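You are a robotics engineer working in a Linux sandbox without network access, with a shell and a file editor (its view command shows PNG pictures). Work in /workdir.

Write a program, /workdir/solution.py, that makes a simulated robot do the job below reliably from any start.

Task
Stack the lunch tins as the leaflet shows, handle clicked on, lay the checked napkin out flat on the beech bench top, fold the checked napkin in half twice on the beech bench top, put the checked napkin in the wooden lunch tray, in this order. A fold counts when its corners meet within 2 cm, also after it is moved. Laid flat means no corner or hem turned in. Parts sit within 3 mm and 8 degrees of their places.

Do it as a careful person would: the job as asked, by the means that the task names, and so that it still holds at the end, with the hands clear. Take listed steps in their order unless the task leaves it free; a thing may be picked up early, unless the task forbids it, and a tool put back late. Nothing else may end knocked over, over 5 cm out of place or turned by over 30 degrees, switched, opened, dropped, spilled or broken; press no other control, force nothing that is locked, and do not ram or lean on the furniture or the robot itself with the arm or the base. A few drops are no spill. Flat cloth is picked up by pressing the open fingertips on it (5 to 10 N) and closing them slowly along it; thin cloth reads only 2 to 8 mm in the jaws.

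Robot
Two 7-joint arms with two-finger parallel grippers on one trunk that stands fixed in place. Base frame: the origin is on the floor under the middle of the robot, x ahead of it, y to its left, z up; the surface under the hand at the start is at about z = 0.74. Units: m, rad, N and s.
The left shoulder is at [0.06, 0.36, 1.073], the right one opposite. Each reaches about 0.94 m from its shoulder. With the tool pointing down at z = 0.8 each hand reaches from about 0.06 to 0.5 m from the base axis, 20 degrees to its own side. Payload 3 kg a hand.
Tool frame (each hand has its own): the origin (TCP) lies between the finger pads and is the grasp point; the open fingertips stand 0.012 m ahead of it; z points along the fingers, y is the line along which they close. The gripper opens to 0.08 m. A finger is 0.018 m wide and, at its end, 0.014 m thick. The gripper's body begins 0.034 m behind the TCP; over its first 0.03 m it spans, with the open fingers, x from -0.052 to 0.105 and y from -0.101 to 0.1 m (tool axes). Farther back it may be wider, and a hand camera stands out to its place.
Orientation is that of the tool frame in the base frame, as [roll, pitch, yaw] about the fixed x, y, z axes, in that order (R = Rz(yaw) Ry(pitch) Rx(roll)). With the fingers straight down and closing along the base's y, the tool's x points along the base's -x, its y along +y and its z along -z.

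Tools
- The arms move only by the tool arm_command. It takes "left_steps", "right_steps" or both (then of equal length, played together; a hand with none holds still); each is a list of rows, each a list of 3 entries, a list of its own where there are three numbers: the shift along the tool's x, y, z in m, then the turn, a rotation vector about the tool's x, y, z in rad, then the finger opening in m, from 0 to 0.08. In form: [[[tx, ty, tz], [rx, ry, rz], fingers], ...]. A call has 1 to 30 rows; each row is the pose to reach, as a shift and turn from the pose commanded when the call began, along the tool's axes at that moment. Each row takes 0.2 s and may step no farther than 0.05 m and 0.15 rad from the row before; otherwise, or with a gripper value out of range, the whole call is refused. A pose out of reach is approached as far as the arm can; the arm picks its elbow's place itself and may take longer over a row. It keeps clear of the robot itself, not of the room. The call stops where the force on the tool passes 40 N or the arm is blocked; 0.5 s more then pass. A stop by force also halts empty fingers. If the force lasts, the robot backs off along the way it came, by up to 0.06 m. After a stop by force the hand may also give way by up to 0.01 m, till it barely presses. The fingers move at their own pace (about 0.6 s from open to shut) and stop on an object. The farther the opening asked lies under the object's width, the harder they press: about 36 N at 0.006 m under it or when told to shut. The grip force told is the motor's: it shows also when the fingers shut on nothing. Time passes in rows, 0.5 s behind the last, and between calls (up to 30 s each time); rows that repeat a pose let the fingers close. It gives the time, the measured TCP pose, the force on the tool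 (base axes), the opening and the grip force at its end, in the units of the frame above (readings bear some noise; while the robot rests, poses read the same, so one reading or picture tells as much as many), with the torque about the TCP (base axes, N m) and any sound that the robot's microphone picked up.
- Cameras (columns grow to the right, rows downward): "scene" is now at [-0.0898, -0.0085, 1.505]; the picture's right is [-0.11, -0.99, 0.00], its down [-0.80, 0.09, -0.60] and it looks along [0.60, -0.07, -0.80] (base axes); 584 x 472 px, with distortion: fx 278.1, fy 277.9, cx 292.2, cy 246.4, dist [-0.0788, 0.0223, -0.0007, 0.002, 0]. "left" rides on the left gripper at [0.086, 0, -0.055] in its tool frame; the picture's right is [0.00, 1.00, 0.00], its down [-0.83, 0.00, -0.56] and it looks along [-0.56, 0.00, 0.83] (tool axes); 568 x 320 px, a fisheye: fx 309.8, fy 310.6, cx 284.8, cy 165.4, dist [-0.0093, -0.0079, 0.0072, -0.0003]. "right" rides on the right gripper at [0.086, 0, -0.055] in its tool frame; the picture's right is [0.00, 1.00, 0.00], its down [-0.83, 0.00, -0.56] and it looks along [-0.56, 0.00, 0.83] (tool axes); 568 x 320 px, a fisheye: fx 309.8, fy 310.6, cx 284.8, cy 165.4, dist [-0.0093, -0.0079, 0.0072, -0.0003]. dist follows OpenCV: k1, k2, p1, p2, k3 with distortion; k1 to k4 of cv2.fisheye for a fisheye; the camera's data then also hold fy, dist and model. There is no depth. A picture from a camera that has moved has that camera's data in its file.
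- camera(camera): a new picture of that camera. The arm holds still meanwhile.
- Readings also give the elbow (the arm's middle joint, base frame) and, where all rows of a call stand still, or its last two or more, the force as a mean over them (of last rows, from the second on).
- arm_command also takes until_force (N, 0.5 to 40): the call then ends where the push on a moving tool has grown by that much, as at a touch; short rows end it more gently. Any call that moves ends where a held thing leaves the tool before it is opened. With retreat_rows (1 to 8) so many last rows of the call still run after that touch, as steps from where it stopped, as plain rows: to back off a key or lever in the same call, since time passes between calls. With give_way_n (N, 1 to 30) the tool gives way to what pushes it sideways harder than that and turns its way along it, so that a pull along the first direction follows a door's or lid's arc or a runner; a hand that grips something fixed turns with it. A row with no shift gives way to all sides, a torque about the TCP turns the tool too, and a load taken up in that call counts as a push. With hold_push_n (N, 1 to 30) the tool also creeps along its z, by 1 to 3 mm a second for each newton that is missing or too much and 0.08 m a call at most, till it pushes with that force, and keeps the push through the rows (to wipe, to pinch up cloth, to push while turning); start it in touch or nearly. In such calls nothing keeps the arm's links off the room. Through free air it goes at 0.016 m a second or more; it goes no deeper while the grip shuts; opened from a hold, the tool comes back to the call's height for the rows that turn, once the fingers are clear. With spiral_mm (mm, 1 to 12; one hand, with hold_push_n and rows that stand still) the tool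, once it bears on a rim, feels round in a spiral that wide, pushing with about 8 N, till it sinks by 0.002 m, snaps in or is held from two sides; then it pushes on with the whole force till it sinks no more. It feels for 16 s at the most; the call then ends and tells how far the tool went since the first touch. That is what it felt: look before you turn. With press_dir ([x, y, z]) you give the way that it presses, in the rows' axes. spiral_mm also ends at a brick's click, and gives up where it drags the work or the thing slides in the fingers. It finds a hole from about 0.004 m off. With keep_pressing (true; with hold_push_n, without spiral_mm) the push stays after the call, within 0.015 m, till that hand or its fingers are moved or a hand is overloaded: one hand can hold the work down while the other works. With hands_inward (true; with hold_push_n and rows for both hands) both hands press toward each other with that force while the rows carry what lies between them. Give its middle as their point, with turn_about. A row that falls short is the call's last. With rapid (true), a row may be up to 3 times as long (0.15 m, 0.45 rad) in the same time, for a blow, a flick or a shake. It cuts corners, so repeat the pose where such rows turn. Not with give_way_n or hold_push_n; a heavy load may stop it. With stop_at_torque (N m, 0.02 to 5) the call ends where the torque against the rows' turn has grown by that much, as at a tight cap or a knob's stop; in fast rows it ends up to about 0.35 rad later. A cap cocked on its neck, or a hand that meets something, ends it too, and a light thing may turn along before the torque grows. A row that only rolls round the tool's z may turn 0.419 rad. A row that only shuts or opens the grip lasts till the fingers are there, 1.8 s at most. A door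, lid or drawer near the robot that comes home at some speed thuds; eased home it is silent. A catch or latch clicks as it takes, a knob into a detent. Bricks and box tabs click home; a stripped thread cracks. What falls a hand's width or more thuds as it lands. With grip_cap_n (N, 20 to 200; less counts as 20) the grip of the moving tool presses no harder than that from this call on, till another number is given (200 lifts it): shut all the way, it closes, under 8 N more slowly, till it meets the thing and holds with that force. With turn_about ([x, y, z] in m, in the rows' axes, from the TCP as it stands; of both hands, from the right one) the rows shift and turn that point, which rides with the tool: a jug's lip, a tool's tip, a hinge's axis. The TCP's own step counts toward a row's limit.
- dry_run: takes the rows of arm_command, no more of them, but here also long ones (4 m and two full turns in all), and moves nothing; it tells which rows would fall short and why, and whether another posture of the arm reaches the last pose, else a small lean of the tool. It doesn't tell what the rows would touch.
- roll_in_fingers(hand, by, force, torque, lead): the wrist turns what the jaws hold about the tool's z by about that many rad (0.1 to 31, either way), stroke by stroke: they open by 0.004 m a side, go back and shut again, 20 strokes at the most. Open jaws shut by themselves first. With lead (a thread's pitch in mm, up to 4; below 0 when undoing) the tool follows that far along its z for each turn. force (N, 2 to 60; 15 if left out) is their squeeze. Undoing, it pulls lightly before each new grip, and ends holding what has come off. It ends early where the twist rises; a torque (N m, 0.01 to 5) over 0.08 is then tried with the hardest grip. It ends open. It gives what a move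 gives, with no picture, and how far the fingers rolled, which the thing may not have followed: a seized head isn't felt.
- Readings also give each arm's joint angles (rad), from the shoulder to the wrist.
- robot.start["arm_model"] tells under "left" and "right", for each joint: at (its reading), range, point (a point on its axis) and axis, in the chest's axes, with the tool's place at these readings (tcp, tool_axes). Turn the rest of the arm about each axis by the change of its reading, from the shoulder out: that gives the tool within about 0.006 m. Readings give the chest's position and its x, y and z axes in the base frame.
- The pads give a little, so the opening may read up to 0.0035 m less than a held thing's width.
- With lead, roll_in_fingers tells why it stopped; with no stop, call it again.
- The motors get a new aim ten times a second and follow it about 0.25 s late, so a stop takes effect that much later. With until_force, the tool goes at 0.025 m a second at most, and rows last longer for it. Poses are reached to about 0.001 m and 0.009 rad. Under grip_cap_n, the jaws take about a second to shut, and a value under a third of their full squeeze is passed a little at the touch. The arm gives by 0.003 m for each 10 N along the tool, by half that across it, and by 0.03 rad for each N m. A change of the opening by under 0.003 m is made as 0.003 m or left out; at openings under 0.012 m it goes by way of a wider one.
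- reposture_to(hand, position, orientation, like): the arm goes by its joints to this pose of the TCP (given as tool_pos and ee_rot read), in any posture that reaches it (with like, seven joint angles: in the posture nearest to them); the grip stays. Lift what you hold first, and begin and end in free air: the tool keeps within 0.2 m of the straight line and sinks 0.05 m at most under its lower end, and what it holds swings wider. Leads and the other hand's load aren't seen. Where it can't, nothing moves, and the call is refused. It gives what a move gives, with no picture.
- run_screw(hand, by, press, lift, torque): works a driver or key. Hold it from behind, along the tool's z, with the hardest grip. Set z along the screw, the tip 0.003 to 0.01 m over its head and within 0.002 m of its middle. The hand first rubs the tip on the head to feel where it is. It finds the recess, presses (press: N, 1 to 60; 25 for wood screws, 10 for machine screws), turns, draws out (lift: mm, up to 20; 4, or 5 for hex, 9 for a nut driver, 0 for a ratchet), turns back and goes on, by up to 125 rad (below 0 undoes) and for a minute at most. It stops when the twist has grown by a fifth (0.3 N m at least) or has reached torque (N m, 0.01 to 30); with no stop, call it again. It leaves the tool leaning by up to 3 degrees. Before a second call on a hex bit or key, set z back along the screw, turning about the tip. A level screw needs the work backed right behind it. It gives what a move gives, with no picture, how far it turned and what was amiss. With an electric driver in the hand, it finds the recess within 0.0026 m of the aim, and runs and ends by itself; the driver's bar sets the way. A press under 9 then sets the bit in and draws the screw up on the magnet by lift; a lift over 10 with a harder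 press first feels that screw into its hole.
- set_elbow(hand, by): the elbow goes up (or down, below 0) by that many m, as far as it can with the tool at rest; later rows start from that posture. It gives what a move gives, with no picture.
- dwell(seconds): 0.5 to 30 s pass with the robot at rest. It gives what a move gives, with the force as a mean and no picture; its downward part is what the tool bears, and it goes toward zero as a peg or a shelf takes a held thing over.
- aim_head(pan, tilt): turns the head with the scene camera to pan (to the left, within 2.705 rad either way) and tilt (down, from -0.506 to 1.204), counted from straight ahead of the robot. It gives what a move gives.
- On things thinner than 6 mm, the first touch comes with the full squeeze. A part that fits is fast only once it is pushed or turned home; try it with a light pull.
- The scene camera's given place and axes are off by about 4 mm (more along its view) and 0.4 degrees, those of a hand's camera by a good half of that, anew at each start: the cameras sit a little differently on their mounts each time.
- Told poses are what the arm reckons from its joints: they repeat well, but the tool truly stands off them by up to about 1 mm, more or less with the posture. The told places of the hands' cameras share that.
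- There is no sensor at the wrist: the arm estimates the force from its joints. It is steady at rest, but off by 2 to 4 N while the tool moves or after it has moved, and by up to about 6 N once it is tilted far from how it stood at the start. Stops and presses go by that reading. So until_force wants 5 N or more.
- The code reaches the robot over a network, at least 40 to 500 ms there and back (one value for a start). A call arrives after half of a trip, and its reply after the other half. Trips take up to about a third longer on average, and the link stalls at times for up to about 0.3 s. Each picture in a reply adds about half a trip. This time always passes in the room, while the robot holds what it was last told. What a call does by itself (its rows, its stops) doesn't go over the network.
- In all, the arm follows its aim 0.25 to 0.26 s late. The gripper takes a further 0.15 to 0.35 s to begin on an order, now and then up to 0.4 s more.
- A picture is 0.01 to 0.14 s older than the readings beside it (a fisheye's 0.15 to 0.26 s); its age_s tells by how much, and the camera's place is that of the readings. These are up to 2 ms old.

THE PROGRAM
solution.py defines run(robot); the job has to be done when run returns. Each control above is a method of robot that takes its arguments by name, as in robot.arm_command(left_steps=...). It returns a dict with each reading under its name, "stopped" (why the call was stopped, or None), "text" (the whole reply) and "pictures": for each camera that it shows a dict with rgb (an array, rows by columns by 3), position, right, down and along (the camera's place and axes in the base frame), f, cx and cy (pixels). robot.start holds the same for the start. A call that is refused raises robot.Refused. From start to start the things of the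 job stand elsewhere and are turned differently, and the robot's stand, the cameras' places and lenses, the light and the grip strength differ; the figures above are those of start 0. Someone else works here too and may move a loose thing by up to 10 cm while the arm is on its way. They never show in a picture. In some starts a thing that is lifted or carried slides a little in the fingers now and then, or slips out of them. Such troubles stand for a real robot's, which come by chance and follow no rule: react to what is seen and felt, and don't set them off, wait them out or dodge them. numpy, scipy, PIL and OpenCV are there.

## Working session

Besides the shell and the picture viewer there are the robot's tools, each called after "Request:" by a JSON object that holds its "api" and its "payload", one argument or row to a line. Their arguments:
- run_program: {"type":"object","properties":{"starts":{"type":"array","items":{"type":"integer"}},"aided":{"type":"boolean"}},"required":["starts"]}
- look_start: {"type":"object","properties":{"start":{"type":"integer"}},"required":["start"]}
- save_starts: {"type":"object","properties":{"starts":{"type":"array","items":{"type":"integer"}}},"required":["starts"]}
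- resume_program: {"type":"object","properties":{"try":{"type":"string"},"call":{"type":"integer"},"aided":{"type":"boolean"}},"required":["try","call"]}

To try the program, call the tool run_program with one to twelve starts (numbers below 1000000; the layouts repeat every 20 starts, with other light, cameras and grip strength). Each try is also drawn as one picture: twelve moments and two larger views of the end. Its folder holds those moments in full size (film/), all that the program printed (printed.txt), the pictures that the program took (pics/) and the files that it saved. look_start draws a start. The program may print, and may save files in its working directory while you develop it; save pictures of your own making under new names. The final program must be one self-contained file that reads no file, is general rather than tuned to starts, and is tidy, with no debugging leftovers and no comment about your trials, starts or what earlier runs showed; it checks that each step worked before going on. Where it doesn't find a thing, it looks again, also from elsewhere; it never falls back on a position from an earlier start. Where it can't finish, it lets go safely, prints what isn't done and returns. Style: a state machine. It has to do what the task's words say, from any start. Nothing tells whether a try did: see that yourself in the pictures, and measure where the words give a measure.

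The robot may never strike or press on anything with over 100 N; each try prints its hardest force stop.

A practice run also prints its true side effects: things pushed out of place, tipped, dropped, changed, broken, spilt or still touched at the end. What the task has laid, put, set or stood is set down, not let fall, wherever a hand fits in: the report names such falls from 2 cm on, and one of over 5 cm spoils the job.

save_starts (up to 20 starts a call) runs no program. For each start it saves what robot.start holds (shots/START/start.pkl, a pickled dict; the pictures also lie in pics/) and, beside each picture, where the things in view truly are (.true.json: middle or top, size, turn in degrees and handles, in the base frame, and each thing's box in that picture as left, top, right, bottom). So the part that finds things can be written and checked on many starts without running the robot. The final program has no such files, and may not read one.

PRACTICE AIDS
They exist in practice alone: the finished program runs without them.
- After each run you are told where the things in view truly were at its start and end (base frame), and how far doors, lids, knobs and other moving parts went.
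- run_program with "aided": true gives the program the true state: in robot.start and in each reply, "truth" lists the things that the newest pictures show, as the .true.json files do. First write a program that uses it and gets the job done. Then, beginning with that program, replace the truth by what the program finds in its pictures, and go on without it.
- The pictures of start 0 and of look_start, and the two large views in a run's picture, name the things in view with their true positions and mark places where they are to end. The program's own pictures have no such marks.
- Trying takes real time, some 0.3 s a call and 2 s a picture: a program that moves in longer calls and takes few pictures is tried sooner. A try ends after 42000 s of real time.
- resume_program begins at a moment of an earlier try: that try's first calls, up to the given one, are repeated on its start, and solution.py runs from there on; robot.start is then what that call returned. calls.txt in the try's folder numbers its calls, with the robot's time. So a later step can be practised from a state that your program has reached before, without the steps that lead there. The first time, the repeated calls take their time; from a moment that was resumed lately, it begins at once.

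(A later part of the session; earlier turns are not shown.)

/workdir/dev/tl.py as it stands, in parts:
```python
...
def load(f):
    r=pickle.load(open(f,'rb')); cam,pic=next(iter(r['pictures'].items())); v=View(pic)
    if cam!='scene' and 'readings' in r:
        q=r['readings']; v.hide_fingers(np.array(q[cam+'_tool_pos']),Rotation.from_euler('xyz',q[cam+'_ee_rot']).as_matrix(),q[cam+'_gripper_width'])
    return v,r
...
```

```bash
cd /workdir; cat dev/dbg.py dev/x_nap.py dev/build.sh dev/lg.sh dev/tl.py dev/t_show.py dev/t_show2.py dev/m.py
```

```text
# ---- development only
import os, pickle
START=int(os.getcwd().split('start')[-1].split('_')[0]) if 'start' in os.getcwd().split('/')[-1] else 0
def log(*a):
    with open('log.txt','a') as f: print(*[np.round(x,4).tolist() if isinstance(x,(np.ndarray,float)) else x for x in a],file=f)
LIMIT=[1e9]
class Quit(Exception): pass
class Spy:
    def __init__(s,robot):
        s.r=robot; s.start=robot.start; s.Refused=robot.Refused; s.last=robot.start; s.n=0; s.truth={t['name']:t for t in robot.start.get('truth',[])}; s.calls=0; s.cloth=0
    def __getattr__(s,name):
        def call(**k):
            if s.last.get('t',0)>LIMIT[0]: print('time limit'); raise Quit()
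            r=getattr(s.r,name)(**k); s.calls+=1
            if 'hold_push_n' in k and s.cloth: log('   [%d t=%.0f] press'%(s.calls,r['t']),[(h[0],round(r[h+'_gripper_width']*1000,1),round(r[h+'_tool_pos'][2]*1000-740,1),round(r[h+'_wrist_force'][2])) for h in HANDS if h+'_steps' in k])
            if 't' in r: s.last=r
            if r.get('stopped'): log('   [%d t=%.1f] %s'%(s.calls,s.last['t'],r['stopped'][:90]))
            if name=='camera':
                import inspect
                fn=[f.function for f in inspect.stack()[1:6] if not f.function.startswith(('look','<','view','glance'))][0]
                for t in r.get('truth',[]): s.truth[t['name']]=t
                d=dict(r); d['readings']={a:b for a,b in s.last.items() if a not in('pictures','truth')}
                pickle.dump(d,open('%03d_%s.pkl'%(s.calls,fn),'wb'))
                t=next((t for t in r.get('truth',[]) if 'napkin' in t['name']),None)
                if t and s.cloth:
                    c=np.array(t['own_corners']); 
                    log('   [%d t=%.1f] %s open %.2f top %.3f'%(s.calls,s.last['t'],fn,t['lies_open'],t['top_z']),str(np.int32(c*1000-[0,0,741]).tolist()).replace(' ',''))
            return r
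        return call

def true_room(T):
    bx,by=T['beech bench top']['top'][:2]
    sq=lambda n,h:Square(np.array(T[n]['centre'][:2]),nearest_angle(np.radians(T[n]['yaw']),0,np.pi/2),h)
    posts=[[*T['green lunch carrier']['centre'][:2],0.068,0.925],[bx+0.03,by-0.46,0.055,0.765],[bx+0.03,by-0.40,0.055,0.765],[bx+0.11,by-0.43,0.045,0.77]]
    if 'lunch tins leaflet' in T:
        t=T['lunch tins leaflet']
        for k in np.linspace(-0.18,0.18,7): posts.append([*(np.array(t['centre'][:2])+heading(np.radians(t['yaw']))*k),0.04,1.01])
    return Room(bx-0.395,by-0.605,sq('brown prep board',BOARD_HALF),sq('wooden lunch tray',TRAY_HALF),np.array(posts))
def slide(a,room,goal,via):
    wall=lambda s,z,g:Pose(vec(s.centre+heading(s.yaw)*0.1225,z),s.yaw+np.pi/2,g)
    a.travel({'right':wall(room.tray,0.79,0.026)},room); a.go('right',wall(room.tray,0.766,0.026),ease=2)
    a.go('right',wall(room.tray,0.766,0),grip_cap_n=40)
    a.go('right',*[wall(s,0.766,0) for s in via+[goal]],speed=0.15)
    a.go('right',wall(goal,0.766,0.022),wall(goal,0.766,0.022),wall(goal,0.85,0.022)); room.tray=goal
STROKE=0.04*(START%2==0)
RIDGE=START%4==3
ENDS=-1 if START%4==2 or START%8==1 else 1
class Trial(Napkin):
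    def lay(s,lay,hands=HANDS,stroke=0.0):
        if not isinstance(lay,Drape): return Napkin.lay(s,lay,hands,stroke)
        a=s.arms; follow=a.follow; st=lay.stations(); log('drape',lay.middle,lay.way)
        def spy(routes,**k):
            if len(routes['left'])==len(st)-1 and k.get('ease'):
                follow({h:r[:5] for h,r in routes.items()},leeway=0.03); a.look('left'); a.look('right'); log('   hands',[a.pose[h].point for h in HANDS])
                follow({h:r[5:] for h,r in routes.items()},**k); a.look('right'); log('   hands',[a.pose[h].point for h in HANDS])
            else: follow(routes,**k)
        a.follow=spy
        try: Napkin.lay(s,lay,hands,stroke)
        finally: a.follow=follow
    def fold_twice(s):
        if not RIDGE: return Napkin.fold_twice(s)
        a=s.arms; quad=s.quad; along=quad[1]+quad[2]-quad[0]-quad[3]; angle=nearest_angle(bearing(across(along)),1.3)
        a.travel(pair(quad.mean(0),angle,0.25,0.92,0.08,CLOSE_PITCH),s.room)
        grips=pair(quad.mean(0),angle,CLOSE_SPAN,BENCH_Z+FINGERTIP+0.0057,0.08,CLOSE_PITCH)
        a.follow({h:[g.shifted(z=0.085),g.shifted(z=0.03),g.shifted(z=0.011),g] for h,g in grips.items()},ease=3)
        a.play({h:[g]*5+[g.but(opening=0.08*(1-k/10)) for k in range(1,9)]+[g.but(opening=0)]*5 for h,g in grips.items()},hold_push_n=14,grip_cap_n=25)
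        a.play(a.rows({h:[a.pose[h].but(opening=0.0).shifted(z=z) for z in (0.015,0.04)] for h in HANDS},0.13))
        log('  ridge w',[a.width(h) for h in HANDS])
        lay=s.plan_lay(Lay(s.site+(0,0.15),np.radians(85),1,CLOSE_SPAN,0.155,CLOSE_PITCH),NAPKIN/2,[1],0.2); s.lay(lay); s.spine=lay.way
        s.part_hands(); s.folded(NAPKIN/2,NAPKIN/2)
def run(robot):
    LIMIT[0]=290
    try: run1(robot)
    except Quit: pass
def run1(robot):
    robot=Spy(robot); a=Arms(robot); room=true_room(robot.truth); N=Trial(a,room); home=room.tray
    park=Square(vec(room.near+0.185,room.right+0.135),0.0,TRAY_HALF)
    a.go('left',N.rest); slide(a,room,park,[]); robot.cloth=1; log('site',N.site,'stroke',STROKE,'ridge',RIDGE,'ends',ENDS)
    for n in range(4):
        try:
            if a.reading['t']>220: break
            c=N.flatten(); log('FLAT'); N.fold_once(c); log('FOLD1')
            try: N.fold_twice(); log('FOLD2')
            except Trouble as e:
                if 'neat' not in str(e): raise
                log('FOLD2 not neat'); break
            g=N.tray_place(); log('tray',g.centre); slide(a,room,g,[replace(g,centre=vec(park.centre[0],g.centre[1]))])
            N.put_in_tray(); log('IN')
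            slide(a,room,home,[replace(g,centre=vec(home.centre[0],g.centre[1]))]); N.look(home.centre,0.35); print('done'); return
        except Trouble as e:
            log('TROUBLE',str(e)[:100],[l[:150] for l in a.reading['text'].split('\n') if 'reach' in l])
            try: N.let_go()
            except Trouble as e: log('TROUBLE2',str(e)[:100]); break
            if room.tray is not park: break
    print('not done')
#!/bin/bash
# build.sh extra files...  -> solution.py
cd /workdir/dev; cat p[0-9]*.py "$@" > ../solution.py; python3 -m py_compile ../solution.py && wc -l ../solution.py
#!/bin/bash
r=$1; shift
for s in "$@"; do echo "== $s"; cat /workdir/runs/${r}_start$s/log.txt | grep -v -E "${SKIP:-refine|strips|apex ease}" | sed -e 's/^ *//' -e 's/ t=\([0-9]*\)\.[0-9]\]/ \1]/' -e "s/[()']//g" -e 's/, /,/g' -e 's/ top 0\./ ^/' | cut -c1-${W:-150}; done
import sys,pickle,glob,os
src=''.join(open('/workdir/dev/'+f).read() for f in sorted(os.listdir('/workdir/dev')) if f.startswith('p') and f[1].isdigit())
exec(compile(src,'parts','exec'))
def load(f):
    r=pickle.load(open(f,'rb')); cam,pic=next(iter(r['pictures'].items())); v=View(pic)
    if cam!='scene' and 'readings' in r:
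        q=r['readings']; v.hide_fingers(np.array(q[cam+'_tool_pos']),Rotation.from_euler('xyz',q[cam+'_ee_rot']).as_matrix(),q[cam+'_gripper_width'])
    return v,r
def truth(r,key):
    return next((t for t in r.get('truth',[]) if key in t['name']),None)
def canvas(P,sc=1):
    im=P.rgb[::-1,::-1,::-1].astype(np.uint8).copy(); im[~P.seen[::-1,::-1]]//=3
    im=cv2.resize(im,None,fx=sc,fy=sc); n=P.rgb.shape[0]
    return im,lambda xy:np.int32(np.round((n-1-(np.asarray(xy)[...,:2]-P.origin)[...,::-1]/P.cell+0.5)*sc-0.5))
def sheet(ims,cols,out='/workdir/dev/a.png'):
    H=max(i.shape[0] for i in ims); W=max(i.shape[1] for i in ims)
    ims=[cv2.copyMakeBorder(i,0,H-i.shape[0],0,W-i.shape[1],0) for i in ims]
    while len(ims)%cols: ims.append(ims[0]*0)
    cv2.imwrite(out,np.vstack([np.hstack(ims[i:i+cols]) for i in range(0,len(ims),cols)]))
def draw_cloth(f,half=0.25,cell=0.0015,sc=1):
    v,r=load(f); t=truth(r,'napkin'); c=t['centre'] if t else v.place+v.axes[2]*(0.74-v.place[2])/v.axes[2][2]
    P=Plan(v,c,half,0.742,cell); C=Cloth(P); im,px=canvas(P,sc)
    if len(C.outline): cv2.polylines(im,[px(C.outline)],True,(255,0,0))
    for p,q in C.hems(): cv2.line(im,px(p.tip+p.inward*.02),px(q.tip+q.inward*.02),(0,255,255),2)
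    for k in C.corners:
        cv2.line(im,px(k.tip),px(k.tip+k.inward*0.03),(0,160,0),2); cv2.putText(im,'%d/%.0f'%(k.match*100,k.grade*100),px(k.tip-k.inward*0.015)-[20,0],0,.4,(0,0,0))
    fl=C.flatness()
    t=truth(r,'napkin')
    if t:
        for q in t['own_corners']: cv2.circle(im,px(q),3,(255,0,255),-1 if q[2]<0.746 else 1)
    cv2.putText(im,f.split('start')[-1][:-4]+' %.2f f%.2f g%.0f T%.2f'%(C.area/NAPKIN**2,fl[0],fl[1]*1000,t['lies_open'] if t else 0),(3,12),0,.45,(0,255,0))
    return im
def crop(f,key='napkin',half=90,size=334):
    v,r=load(f); t=truth(r,key); cx,cy=np.int32(v.project(t['centre'])) if t else (292,200)
    im=cv2.copyMakeBorder(v.rgb[...,::-1],half,half,half,half,0)[cy:cy+2*half,cx:cx+2*half]
    im=cv2.resize(im,(size,size),interpolation=cv2.INTER_CUBIC); cv2.putText(im,f.split('start')[-1][:-4],(3,12),0,.45,(0,255,0)); return im
from tl import *
# usage: t_show.py cols files...
ims=[]
for f in sys.argv[2:]:
    v,r=load(f)
    ims.append(crop(f,half=100,size=334) if not v.fisheye else draw_cloth(f))
sheet(ims,int(sys.argv[1]))
from tl import *
ims=[draw_cloth(f,half=float(sys.argv[2]),cell=float(sys.argv[2])/166) for f in sys.argv[3:]]
sheet(ims,int(sys.argv[1]))
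import sys, cv2, numpy as np
# usage: m.py out cols scale [r] files...
out=sys.argv[1]; cols=int(sys.argv[2]); sc=float(sys.argv[3]); fs=sys.argv[4:]
rot=False
if fs[0]=='r': rot=True; fs=fs[1:]
ims=[]
for f in fs:
    im=cv2.imread(f)
    if rot and im.shape[0]==320: im=im[::-1,::-1].copy()
    im=cv2.resize(im,None,fx=sc,fy=sc,interpolation=cv2.INTER_CUBIC if sc>1 else cv2.INTER_AREA)
    cv2.putText(im,f.split('/')[-1][:-4],(3,14),0,0.45,(0,255,0),1); ims.append(im)
H=max(i.shape[0] for i in ims); W=max(i.shape[1] for i in ims)
ims=[cv2.copyMakeBorder(i,0,H-i.shape[0],0,W-i.shape[1],0) for i in ims]
while len(ims)%cols: ims.append(np.zeros_like(ims[0]))
cv2.imwrite(out,np.vstack([np.hstack(ims[i:i+cols]) for i in range(0,len(ims),cols)]))
```

```bash
cd /workdir; ls runs/008_start1 runs/008_start1/pics | head -60; cat dev/x_survey.py | head -60; python3 -c "
import json
d=json.load(open('shots/0/pics/000_scene.true.json'))
for t in d['things']: print(t)
" | cut -c1-700
```

```text
runs/008_start1:
002_survey.pkl
003_survey.pkl
004_survey.pkl
006_parts.pkl
008_parts.pkl
010_parts.pkl
012_parts.pkl
014_parts.pkl
016_tray.pkl
022_heap.pkl
024_heap.pkl
calls.txt
film
film.png
pics
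printed.txt
solution.py

runs/008_start1/pics:
000_left.json
000_left.png
000_right.json
000_right.png
000_scene.json
000_scene.png
002_left.json
002_left.png
003_right.json
003_right.png
004_scene.json
004_scene.png
006_left.json
006_left.png
008_left.json
008_left.png
011_left.json
011_left.png
013_left.json
013_left.png
015_left.json
015_left.png
018_right.json
018_right.png
026_right.json
026_right.png
029_right.json
029_right.png

def run(robot):
    robot=Spy(robot); a=Arms(robot); T=robot.truth
    def survey():
        a.follow({'left':[viewpoint(vec(0.53,0.25,BENCH_Z),0.56,0,0.12)],'right':[viewpoint(vec(0.53,-0.33,BENCH_Z),0.56,0,0.12)]})
        print(a.reading['left_joint angles'],a.reading['right_joint angles'])
        a.look('left'); a.look('right'); a.look('scene')
    survey()
    bx,by=T['beech bench top']['top'][:2]
    t=T['wooden lunch tray']; c=np.array(t['centre'][:2]); yaw=nearest_angle(np.radians(t['yaw']),0,np.pi/2)
    def parts():
        for n in ('carrier','yellow','red enamel','lid','handle'):
            k=[v for m,v in T.items() if n in m and (n!='carrier' or 'green' in m)][0]
            p=vec(k['centre'][:2],0.80)
            a.go('left',viewpoint(p,0.27 if n=='carrier' else 0.25,0,0.1).within_reach('left',True)); a.look('left')
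    parts()
    def tray():
        a.go('right',viewpoint(vec(c,BENCH_Z),0.40,0,0.12)); a.look('right')
    tray()
    wall=lambda c,y,z,g:Pose(vec(c+heading(y)*0.1225,z),y+np.pi/2,g)
    a.go('right',wall(c,yaw,0.85,0.04),wall(c,yaw,0.78,0.04),wall(c,yaw,0.766,0.04))
    a.go('right',wall(c,yaw,0.766,0),grip_cap_n=25)
    print('width',a.width('right'),a.force('right'))
    goal=vec(bx-0.21,by-0.47)
    a.go('right',wall(goal,0,0.766,0),speed=0.1)
    print('width',a.width('right'),a.force('right'))
    a.go('right',wall(goal,0,0.766,0.035),wall(goal,0,0.766,0.035),wall(goal,0,0.86,0.035))
    def heap():
        p=vec(min(bx-0.13,0.55),by-0.10,BENCH_Z)
        a.follow({'right':[viewpoint(p+[0.03,0,0],0.54,0,0.1)],'left':[Pose(vec(0.45,by+0.42,1.08),0)]}); a.look('right')
        a.go('right',viewpoint(vec(bx-0.12,by-0.03,BENCH_Z),0.33,0,0.1)); a.look('right')
    heap()
    print(T['wooden lunch tray'],goal,a.reading['t'])
{'name': 'green lunch carrier', 'centre': [0.414, 0.235, 0.831], 'size': [0.12, 0.096, 0.158], 'yaw': -83.0, 'tilt': 0, 'foot_top_z': [0.752, 0.909], 'box': [162, 235, 216, 282]}
{'name': 'yellow enamel tin', 'centre': [0.37, 0.395, 0.774], 'size': [0.126, 0.096, 0.045], 'yaw': -83.0, 'tilt': 0, 'foot_top_z': [0.752, 0.797], 'box': [119, 265, 163, 299]}
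{'name': 'red enamel tin', 'centre': [0.499, 0.41, 0.774], 'size': [0.126, 0.096, 0.045], 'yaw': -83.0, 'tilt': 0, 'foot_top_z': [0.752, 0.797], 'box': [125, 234, 164, 264]}
{'name': 'white enamel lid', 'centre': [0.543, 0.25, 0.767], 'size': [0.096, 0.096, 0.03], 'yaw': -83.0, 'tilt': 0, 'foot_top_z': [0.752, 0.782], 'box': [183, 227, 210, 248]}
{'name': 'wooden carrier handle', 'centre': [0.596, 0.414, 0.76], 'size': [0.126, 0.018, 0.016], 'yaw': -83.0, 'tilt': 0, 'foot_top_z': [0.752, 0.768], 'box': [134, 224, 171, 236]}
{'name': 'checked napkin', 'centre': [0.49, -0.081, 0.77], 'corners': [[0.52, -0.178, 0.742], [0.459, 0.054, 0.741], [0.409, 0.054, 0.752], [0.477, -0.206, 0.741]], 'top_z': 0.825, 'own_corners': [[0.524, -0.099, 0.741], [0.477, -0.206, 0.741], [0.551, -0.085, 0.786], [0.416, 0.056, 0.768]], 'lies_open': 0.2, 'box': [251, 221, 328, 266]}
{'name': 'beech bench top', 'top': [0.63, -0.08, 0.74], 'size': [1.21, 0.79], 'yaw': -90.0}
{'name': 'lunch tray', 'top': [0.397, -0.402, 0.745], 'size': [0.24, 0.24], 'yaw': -100.0}
{'name': 'brown prep board', 'centre': [0.474, 0.325, 0.746], 'size': [0.32, 0.32, 0.012], 'yaw': -83.0, 'tilt': 0, 'foot_top_z': [0.74, 0.752], 'box': [119, 215, 225, 312]}
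{'name': 'lunch tins leaflet', 'centre': [0.859, 0.248, 0.873], 'size': [0.42, 0.193, 0.265], 'yaw': -88.0, 'tilt': 0, 'foot_top_z': [0.74, 1.005], 'box': [140, 111, 256, 204]}
{'name': 'oblong dish', 'centre': [0.66, -0.51, 0.75], 'size': [0.11, 0.08, 0.02], 'yaw': -90.0, 'tilt': 0, 'foot_top_z': [0.74, 0.76], 'box': [378, 190, 411, 208]}
{'name': 'olive soap', 'centre': [0.74, -0.51, 0.754], 'size': [0.066, 0.042, 0.028], 'yaw': -90.0, 'tilt': 0, 'foot_top_z': [0.74, 0.768], 'box': [378, 179, 398, 191]}
{'name': 'wooden lunch tray', 'centre': [0.397, -0.402, 0.755], 'size': [0.25, 0.25, 0.03], 'yaw': -100.0, 'tilt': 0, 'foot_top_z': [0.74, 0.77], 'box': [350, 222, 438, 290]}
```

View /workdir/start0/pics/000_scene.png

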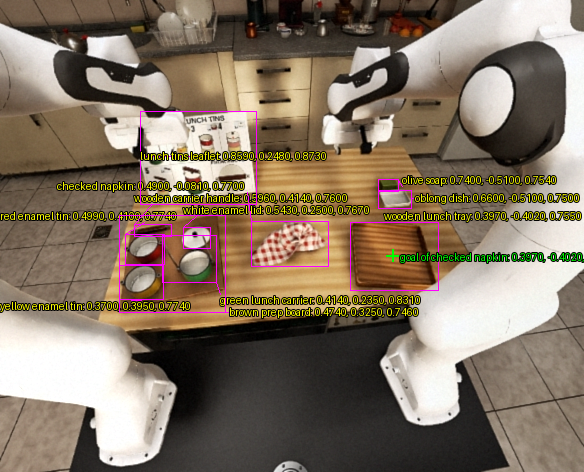

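```bash
cd /workdir; python3 dev/m.py dev/a.png 2 1.25 r runs/008_start1/pics/{002,006,008,011,013,015}_left.png
```

```text
(no output)
```

View /workdir/dev/a.png

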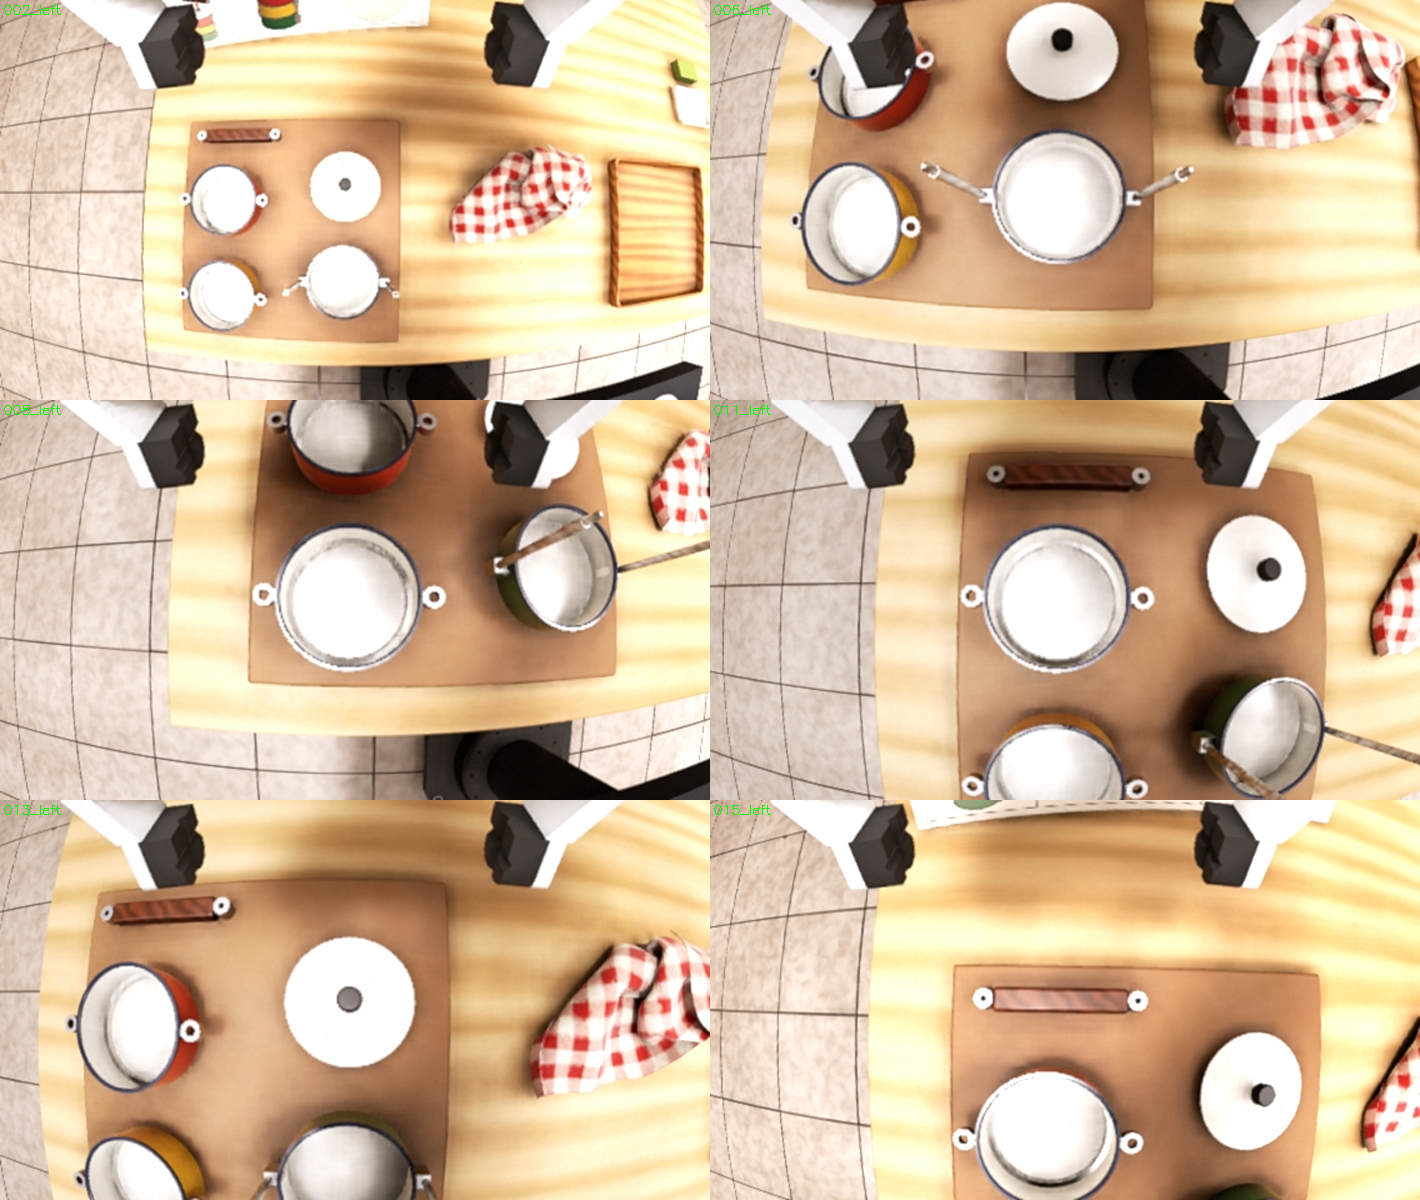

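```bash
cd /workdir; cat > dev/t_leaf.py <<'E'
import json,cv2,numpy as np
ims=[]
for s in range(20):
    best=None
    for cam in('scene',):
        d=json.load(open(f'shots/{s}/pics/000_{cam}.true.json'))
        t=[t for t in d['things'] if 'leaflet' in t['name']]
        if not t: continue
        l,tp,r,b=t[0]['box']; im=cv2.imread(f'shots/{s}/pics/000_{cam}.png')[max(tp,0):b,max(l,0):r]
        best=cv2.resize(im,(280,220),interpolation=cv2.INTER_CUBIC)
    if best is None: best=np.zeros((220,280,3),np.uint8)
    cv2.putText(best,str(s),(3,14),0,.5,(0,255,0)); ims.append(best)
cv2.imwrite('dev/a.png',np.vstack([np.hstack(ims[i:i+5]) for i in range(0,20,5)]))
E
python3 dev/t_leaf.py; ls runs/003_start0 runs/005_start4 runs/005_start17 | head -80
```

```text
runs/003_start0:
board.pkl
board.png
calls.txt
carrier.pkl
carrier.png
film
film.png
handle.pkl
handle.png
leaf.pkl
leaf.png
leaf1.pkl
leaf1.png
leaf2.pkl
leaf2.png
leaf3.pkl
leaf3.png
leaf4.pkl
leaf4.png
lid.pkl
lid.png
nap.pkl
nap.png
pics
printed.txt
scene.pkl
scene.png
solution.py
yellow.pkl
yellow.png

runs/005_start17:
calls.txt
film
film.png
pics
printed.txt
solution.py
v0board.pkl
v0board.png
v1car.pkl
v1car.png
v2car.pkl
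v2car.png
v3car.pkl
v3car.png
v4handle.pkl
v4handle.png
v4lid.pkl
v4lid.png
v4red.pkl
v4red.png
v4yellow.pkl
v4yellow.png
v5handle.pkl
v5handle.png
v6handle.pkl
v6handle.png

runs/005_start4:
calls.txt
film
film.png
pics
printed.txt
solution.py
v0board.pkl
v0board.png
v1car.pkl
v1car.png
v2car.pkl
v2car.png
v3car.pkl
v3car.png
v4handle.pkl
v4handle.png
v4lid.pkl
v4lid.png
v4red.pkl
```

View /workdir/dev/a.png

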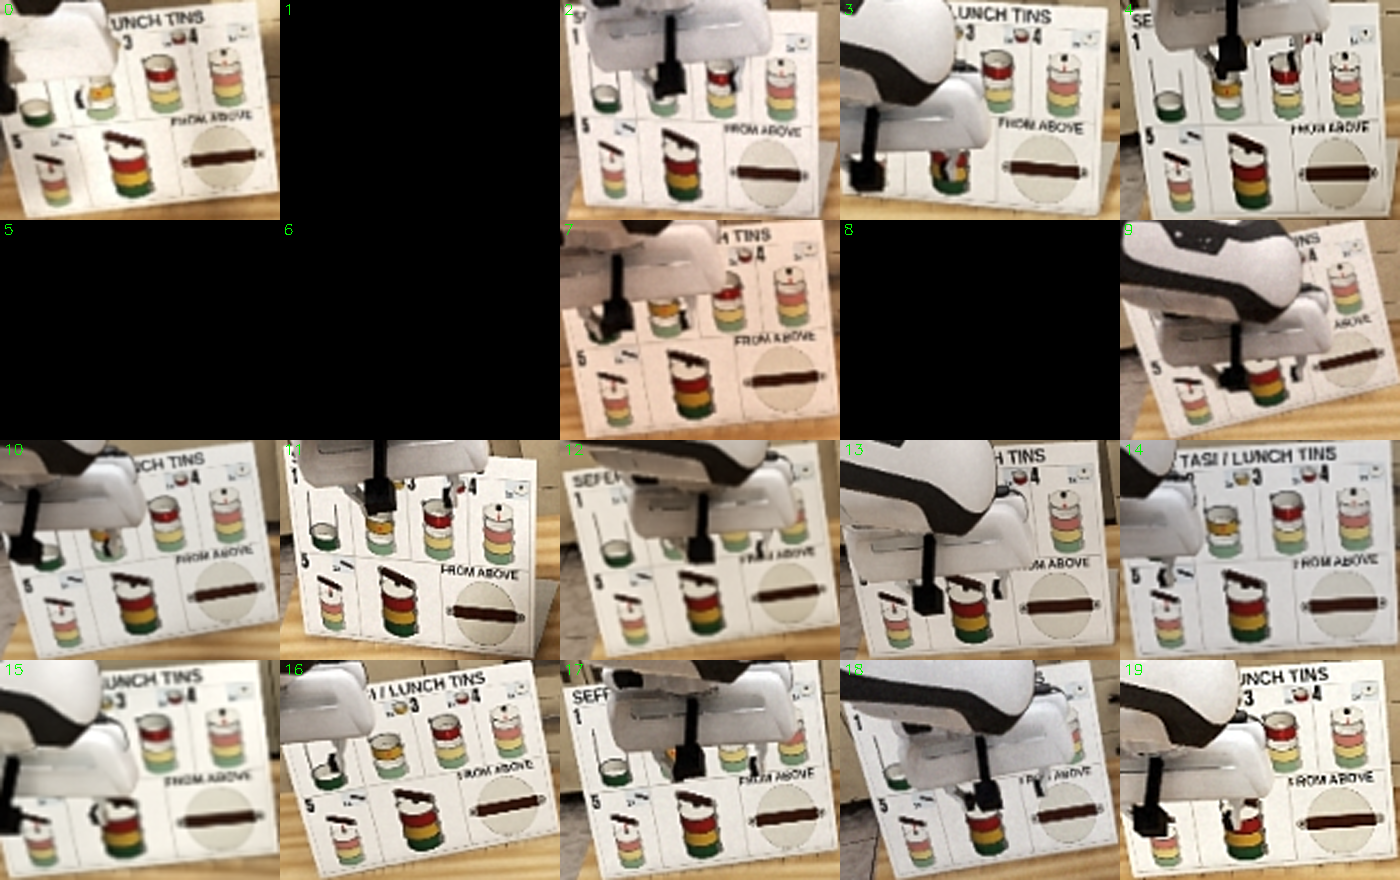

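```bash
cd /workdir; python3 dev/m.py dev/a.png 2 1.25 r runs/005_start4/{v1car,v2car,v3car,v4yellow,v4handle,v5handle}.png; python3 dev/m.py dev/b.png 2 1.25 r runs/005_start17/{v0board,v4handle,v5handle,v6handle}.png runs/005_start4/{v6handle,v4lid}.png
```

```text
(no output)
```

View /workdir/dev/a.png

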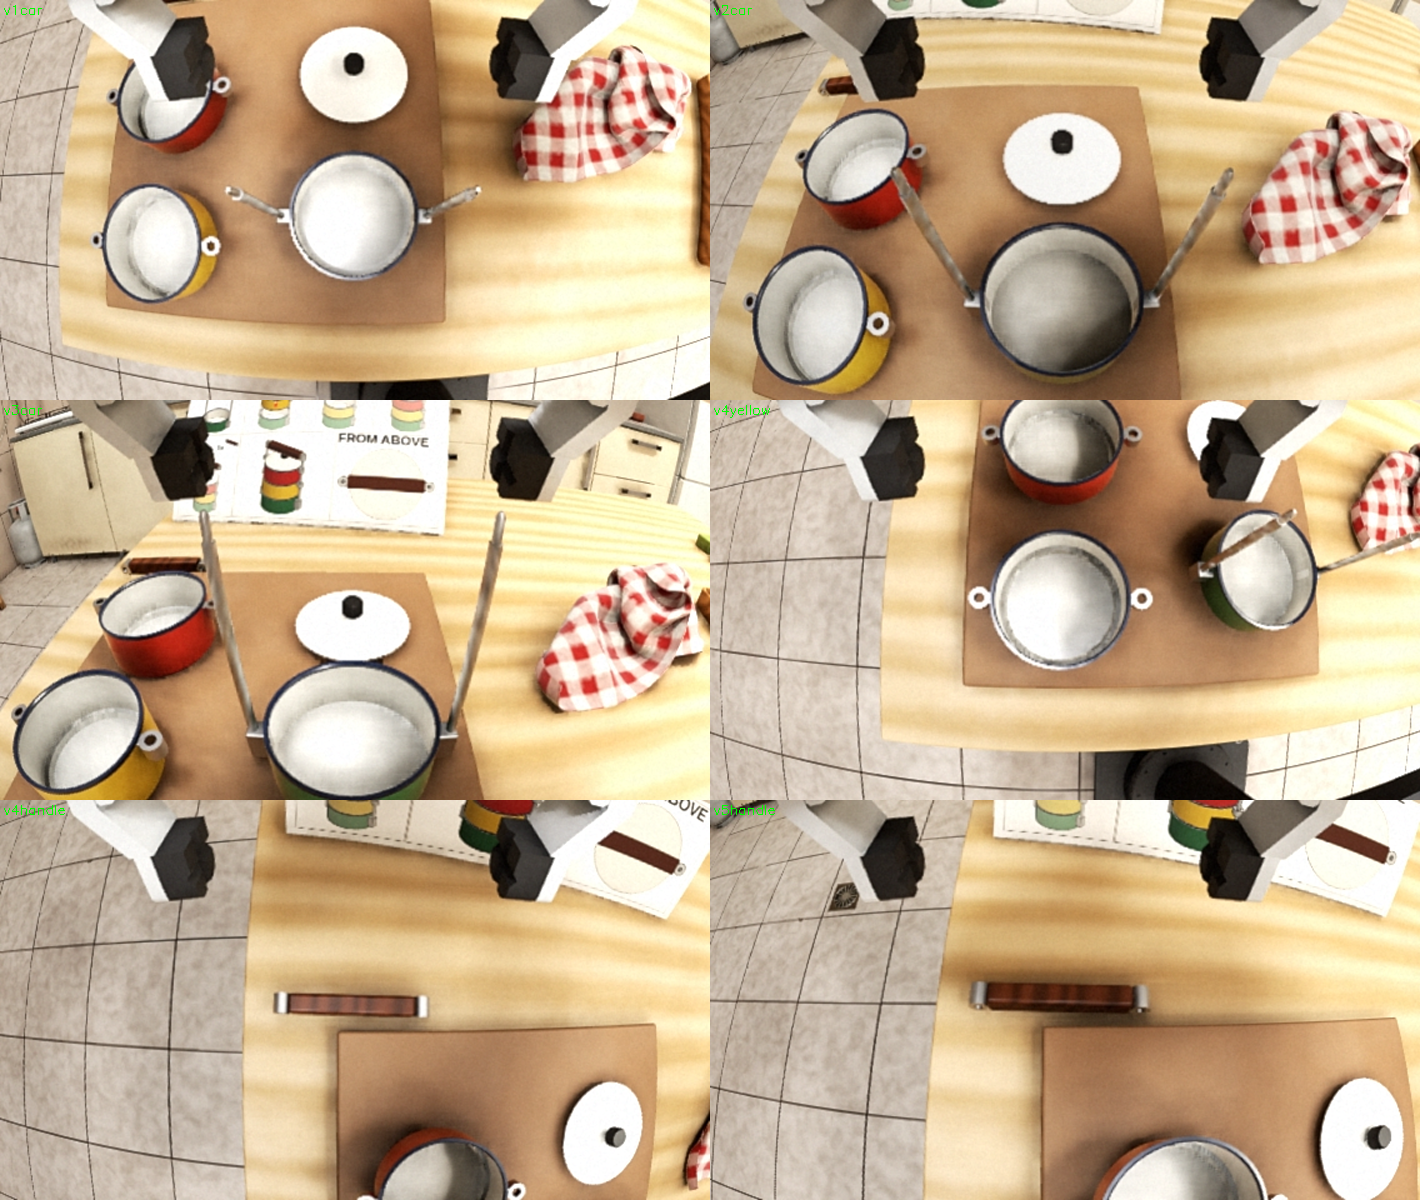

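View /workdir/dev/b.png

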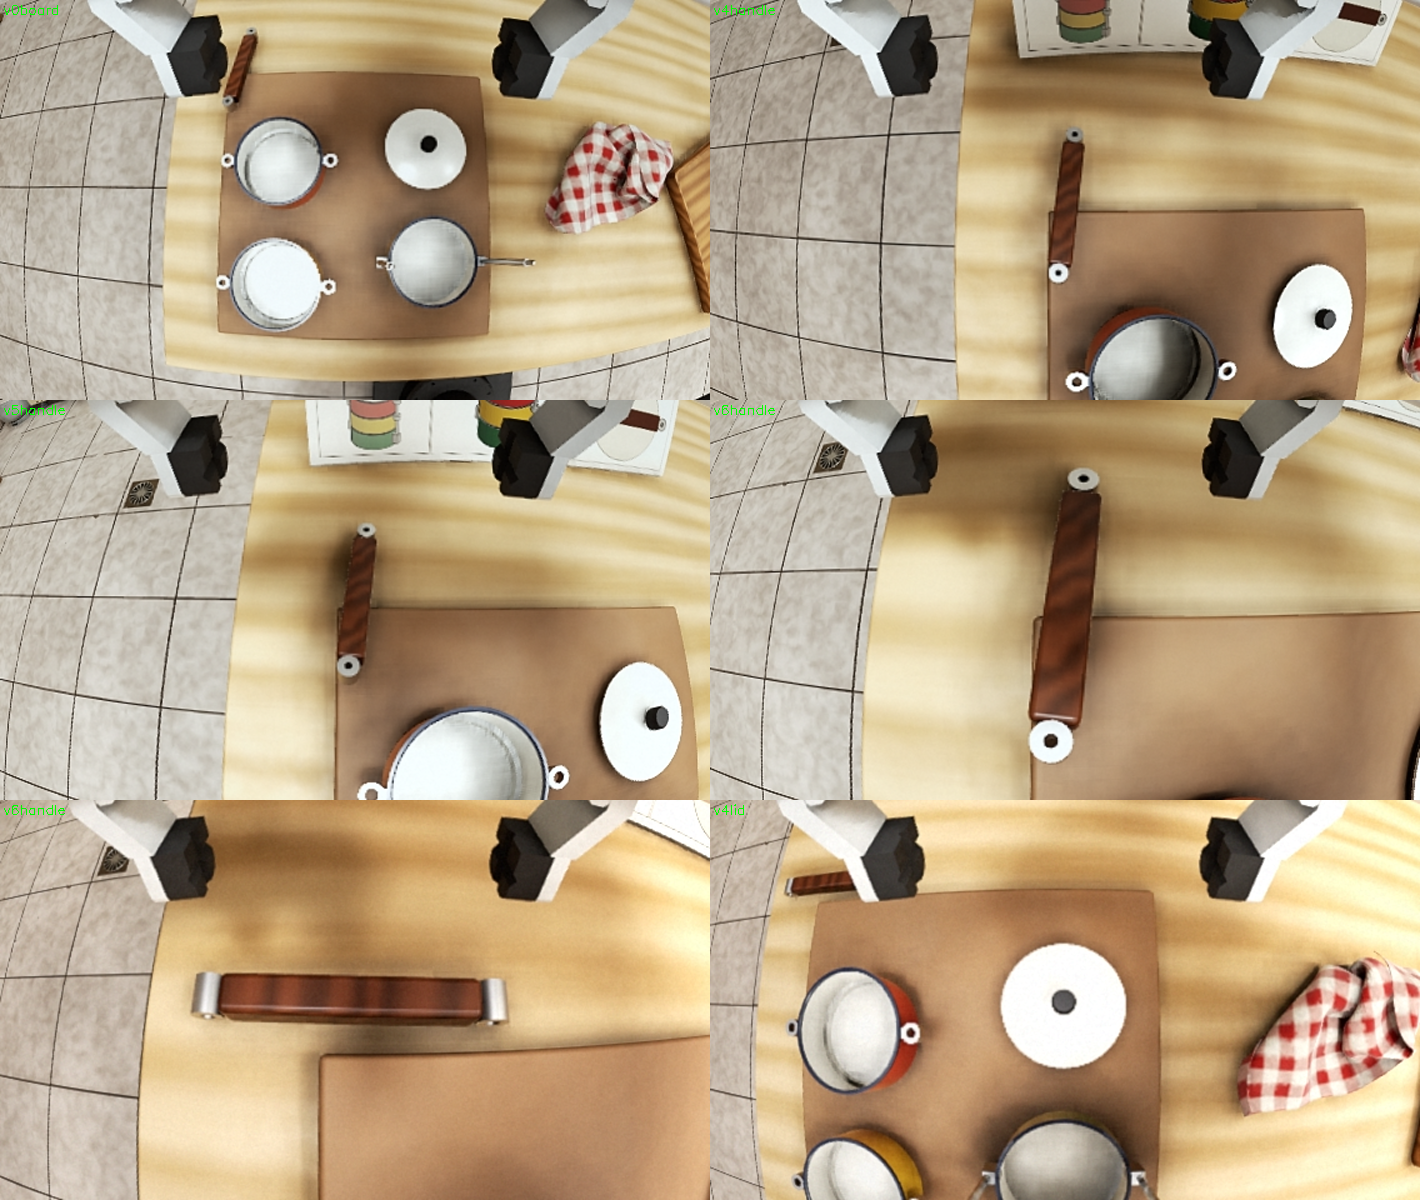

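```bash
cd /workdir; python3 dev/m.py dev/a.png 2 1.25 r runs/003_start0/{leaf1,leaf2,leaf3,leaf4}.png; python3 -c "
import json,glob,numpy as np
for s in range(20):
    T={}
    for f in glob.glob(f'shots/{s}/pics/*.true.json'):
        for t in json.load(open(f))['things']: T[t['name']]=t
    g=lambda k:next((t for n,t in T.items() if k in n),None)
    print(s,*['%s %s %d%s|'%(k[:3],np.int32(np.array(t['centre'])*1000).tolist()[:2+(k=='handle')],t['yaw'],' tilt%d'%t['tilt'] if t['tilt'] else '') for k in('green','yellow','red en','lid','handle','board') if (t:=g(k))])
"
```

```text
0 gre [414, 235] -83| yel [370, 395] -83| red [499, 410] -83| lid [543, 250] -83| han [596, 414, 760] -83| boa [474, 325] -83|
1 gre [410, 260] -91| yel [387, 424] -91| red [517, 422] -91| lid [540, 258] -91| han [614, 414, 760] -91| boa [481, 341] -91|
2 gre [475, 181] -91| yel [452, 345] -91| red [582, 343] -91| lid [605, 179] -91| han [705, 379, 760] -100| boa [546, 262] -91|
3 gre [406, 277] -100| yel [410, 442] -100| red [538, 420] -100| lid [534, 254] -100| han [632, 397, 760] -100| boa [489, 345] -100|
4 gre [425, 158] -90| yel [400, 322] -90| red [530, 322] -90| lid [555, 158] -90| han [675, 388, 749] 89 tilt90| boa [495, 240] -90|
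5 gre [426, 211] -89| yel [399, 375] -89| red [529, 377] -89| lid [556, 213] -89| han [647, 412, 760] -82| boa [495, 294] -89|
6 gre [408, 322] -96| yel [402, 488] -96| red [531, 474] -96| lid [538, 308] -96| han [627, 456, 760] -96| boa [487, 396] -96|
7 gre [422, 166] -94| yel [407, 331] -94| red [537, 323] -94| lid [551, 158] -94| han [648, 299, 760] -94| boa [497, 243] -94|
8 gre [478, 193] -96| yel [470, 358] -96| red [599, 345] -96| lid [608, 180] -96| han [695, 328, 760] -96| boa [556, 267] -96|
9 gre [504, 162] -74| yel [435, 313] -74| red [559, 349] -74| lid [629, 199] -74| han [654, 370, 760] -74| boa [549, 261] -74|
10 gre [339, 278] -87| yel [305, 441] -87| red [435, 448] -87| lid [468, 285] -87| han [554, 426, 760] -92| boa [404, 364] -87|
11 gre [381, 250] -92| yel [363, 415] -92| red [493, 410] -92| lid [511, 245] -92| han [589, 399, 760] -92| boa [455, 329] -92|
12 gre [491, 247] -89| yel [462, 410] -89| red [592, 413] -89| lid [621, 250] -89| han [689, 409, 760] -89| boa [559, 330] -89|
13 gre [367, 260] -93| yel [352, 425] -93| red [481, 418] -93| lid [497, 253] -93| han [578, 406, 760] -93| boa [442, 338] -93|
14 gre [425, 258] -90| yel [400, 422] -90| red [530, 422] -90| lid [555, 258] -90| han [654, 326, 760] 104| boa [495, 340] -90|
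15 gre [380, 333] -92| yel [361, 498] -92| red [491, 493] -92| lid [510, 328] -92| han [588, 482, 760] -92| boa [453, 412] -92|
16 gre [470, 163] -89| yel [442, 326] -89| red [572, 328] -89| lid [600, 165] -89| han [669, 323, 760] -89| boa [538, 246] -89|
17 gre [475, 208] -90| yel [450, 372] -90| red [580, 372] -90| lid [605, 208] -90| han [710, 435, 759] -6 tilt10| boa [545, 290] -90|
18 gre [380, 133] -99| yel [380, 299] -99| red [508, 279] -99| lid [508, 113] -99| han [603, 257, 760] -99| boa [461, 203] -99|
19 gre [450, 270] -77| yel [390, 425] -77| red [517, 453] -77| lid [577, 299] -77| han [613, 468, 760] -77| boa [501, 366] -77|
```

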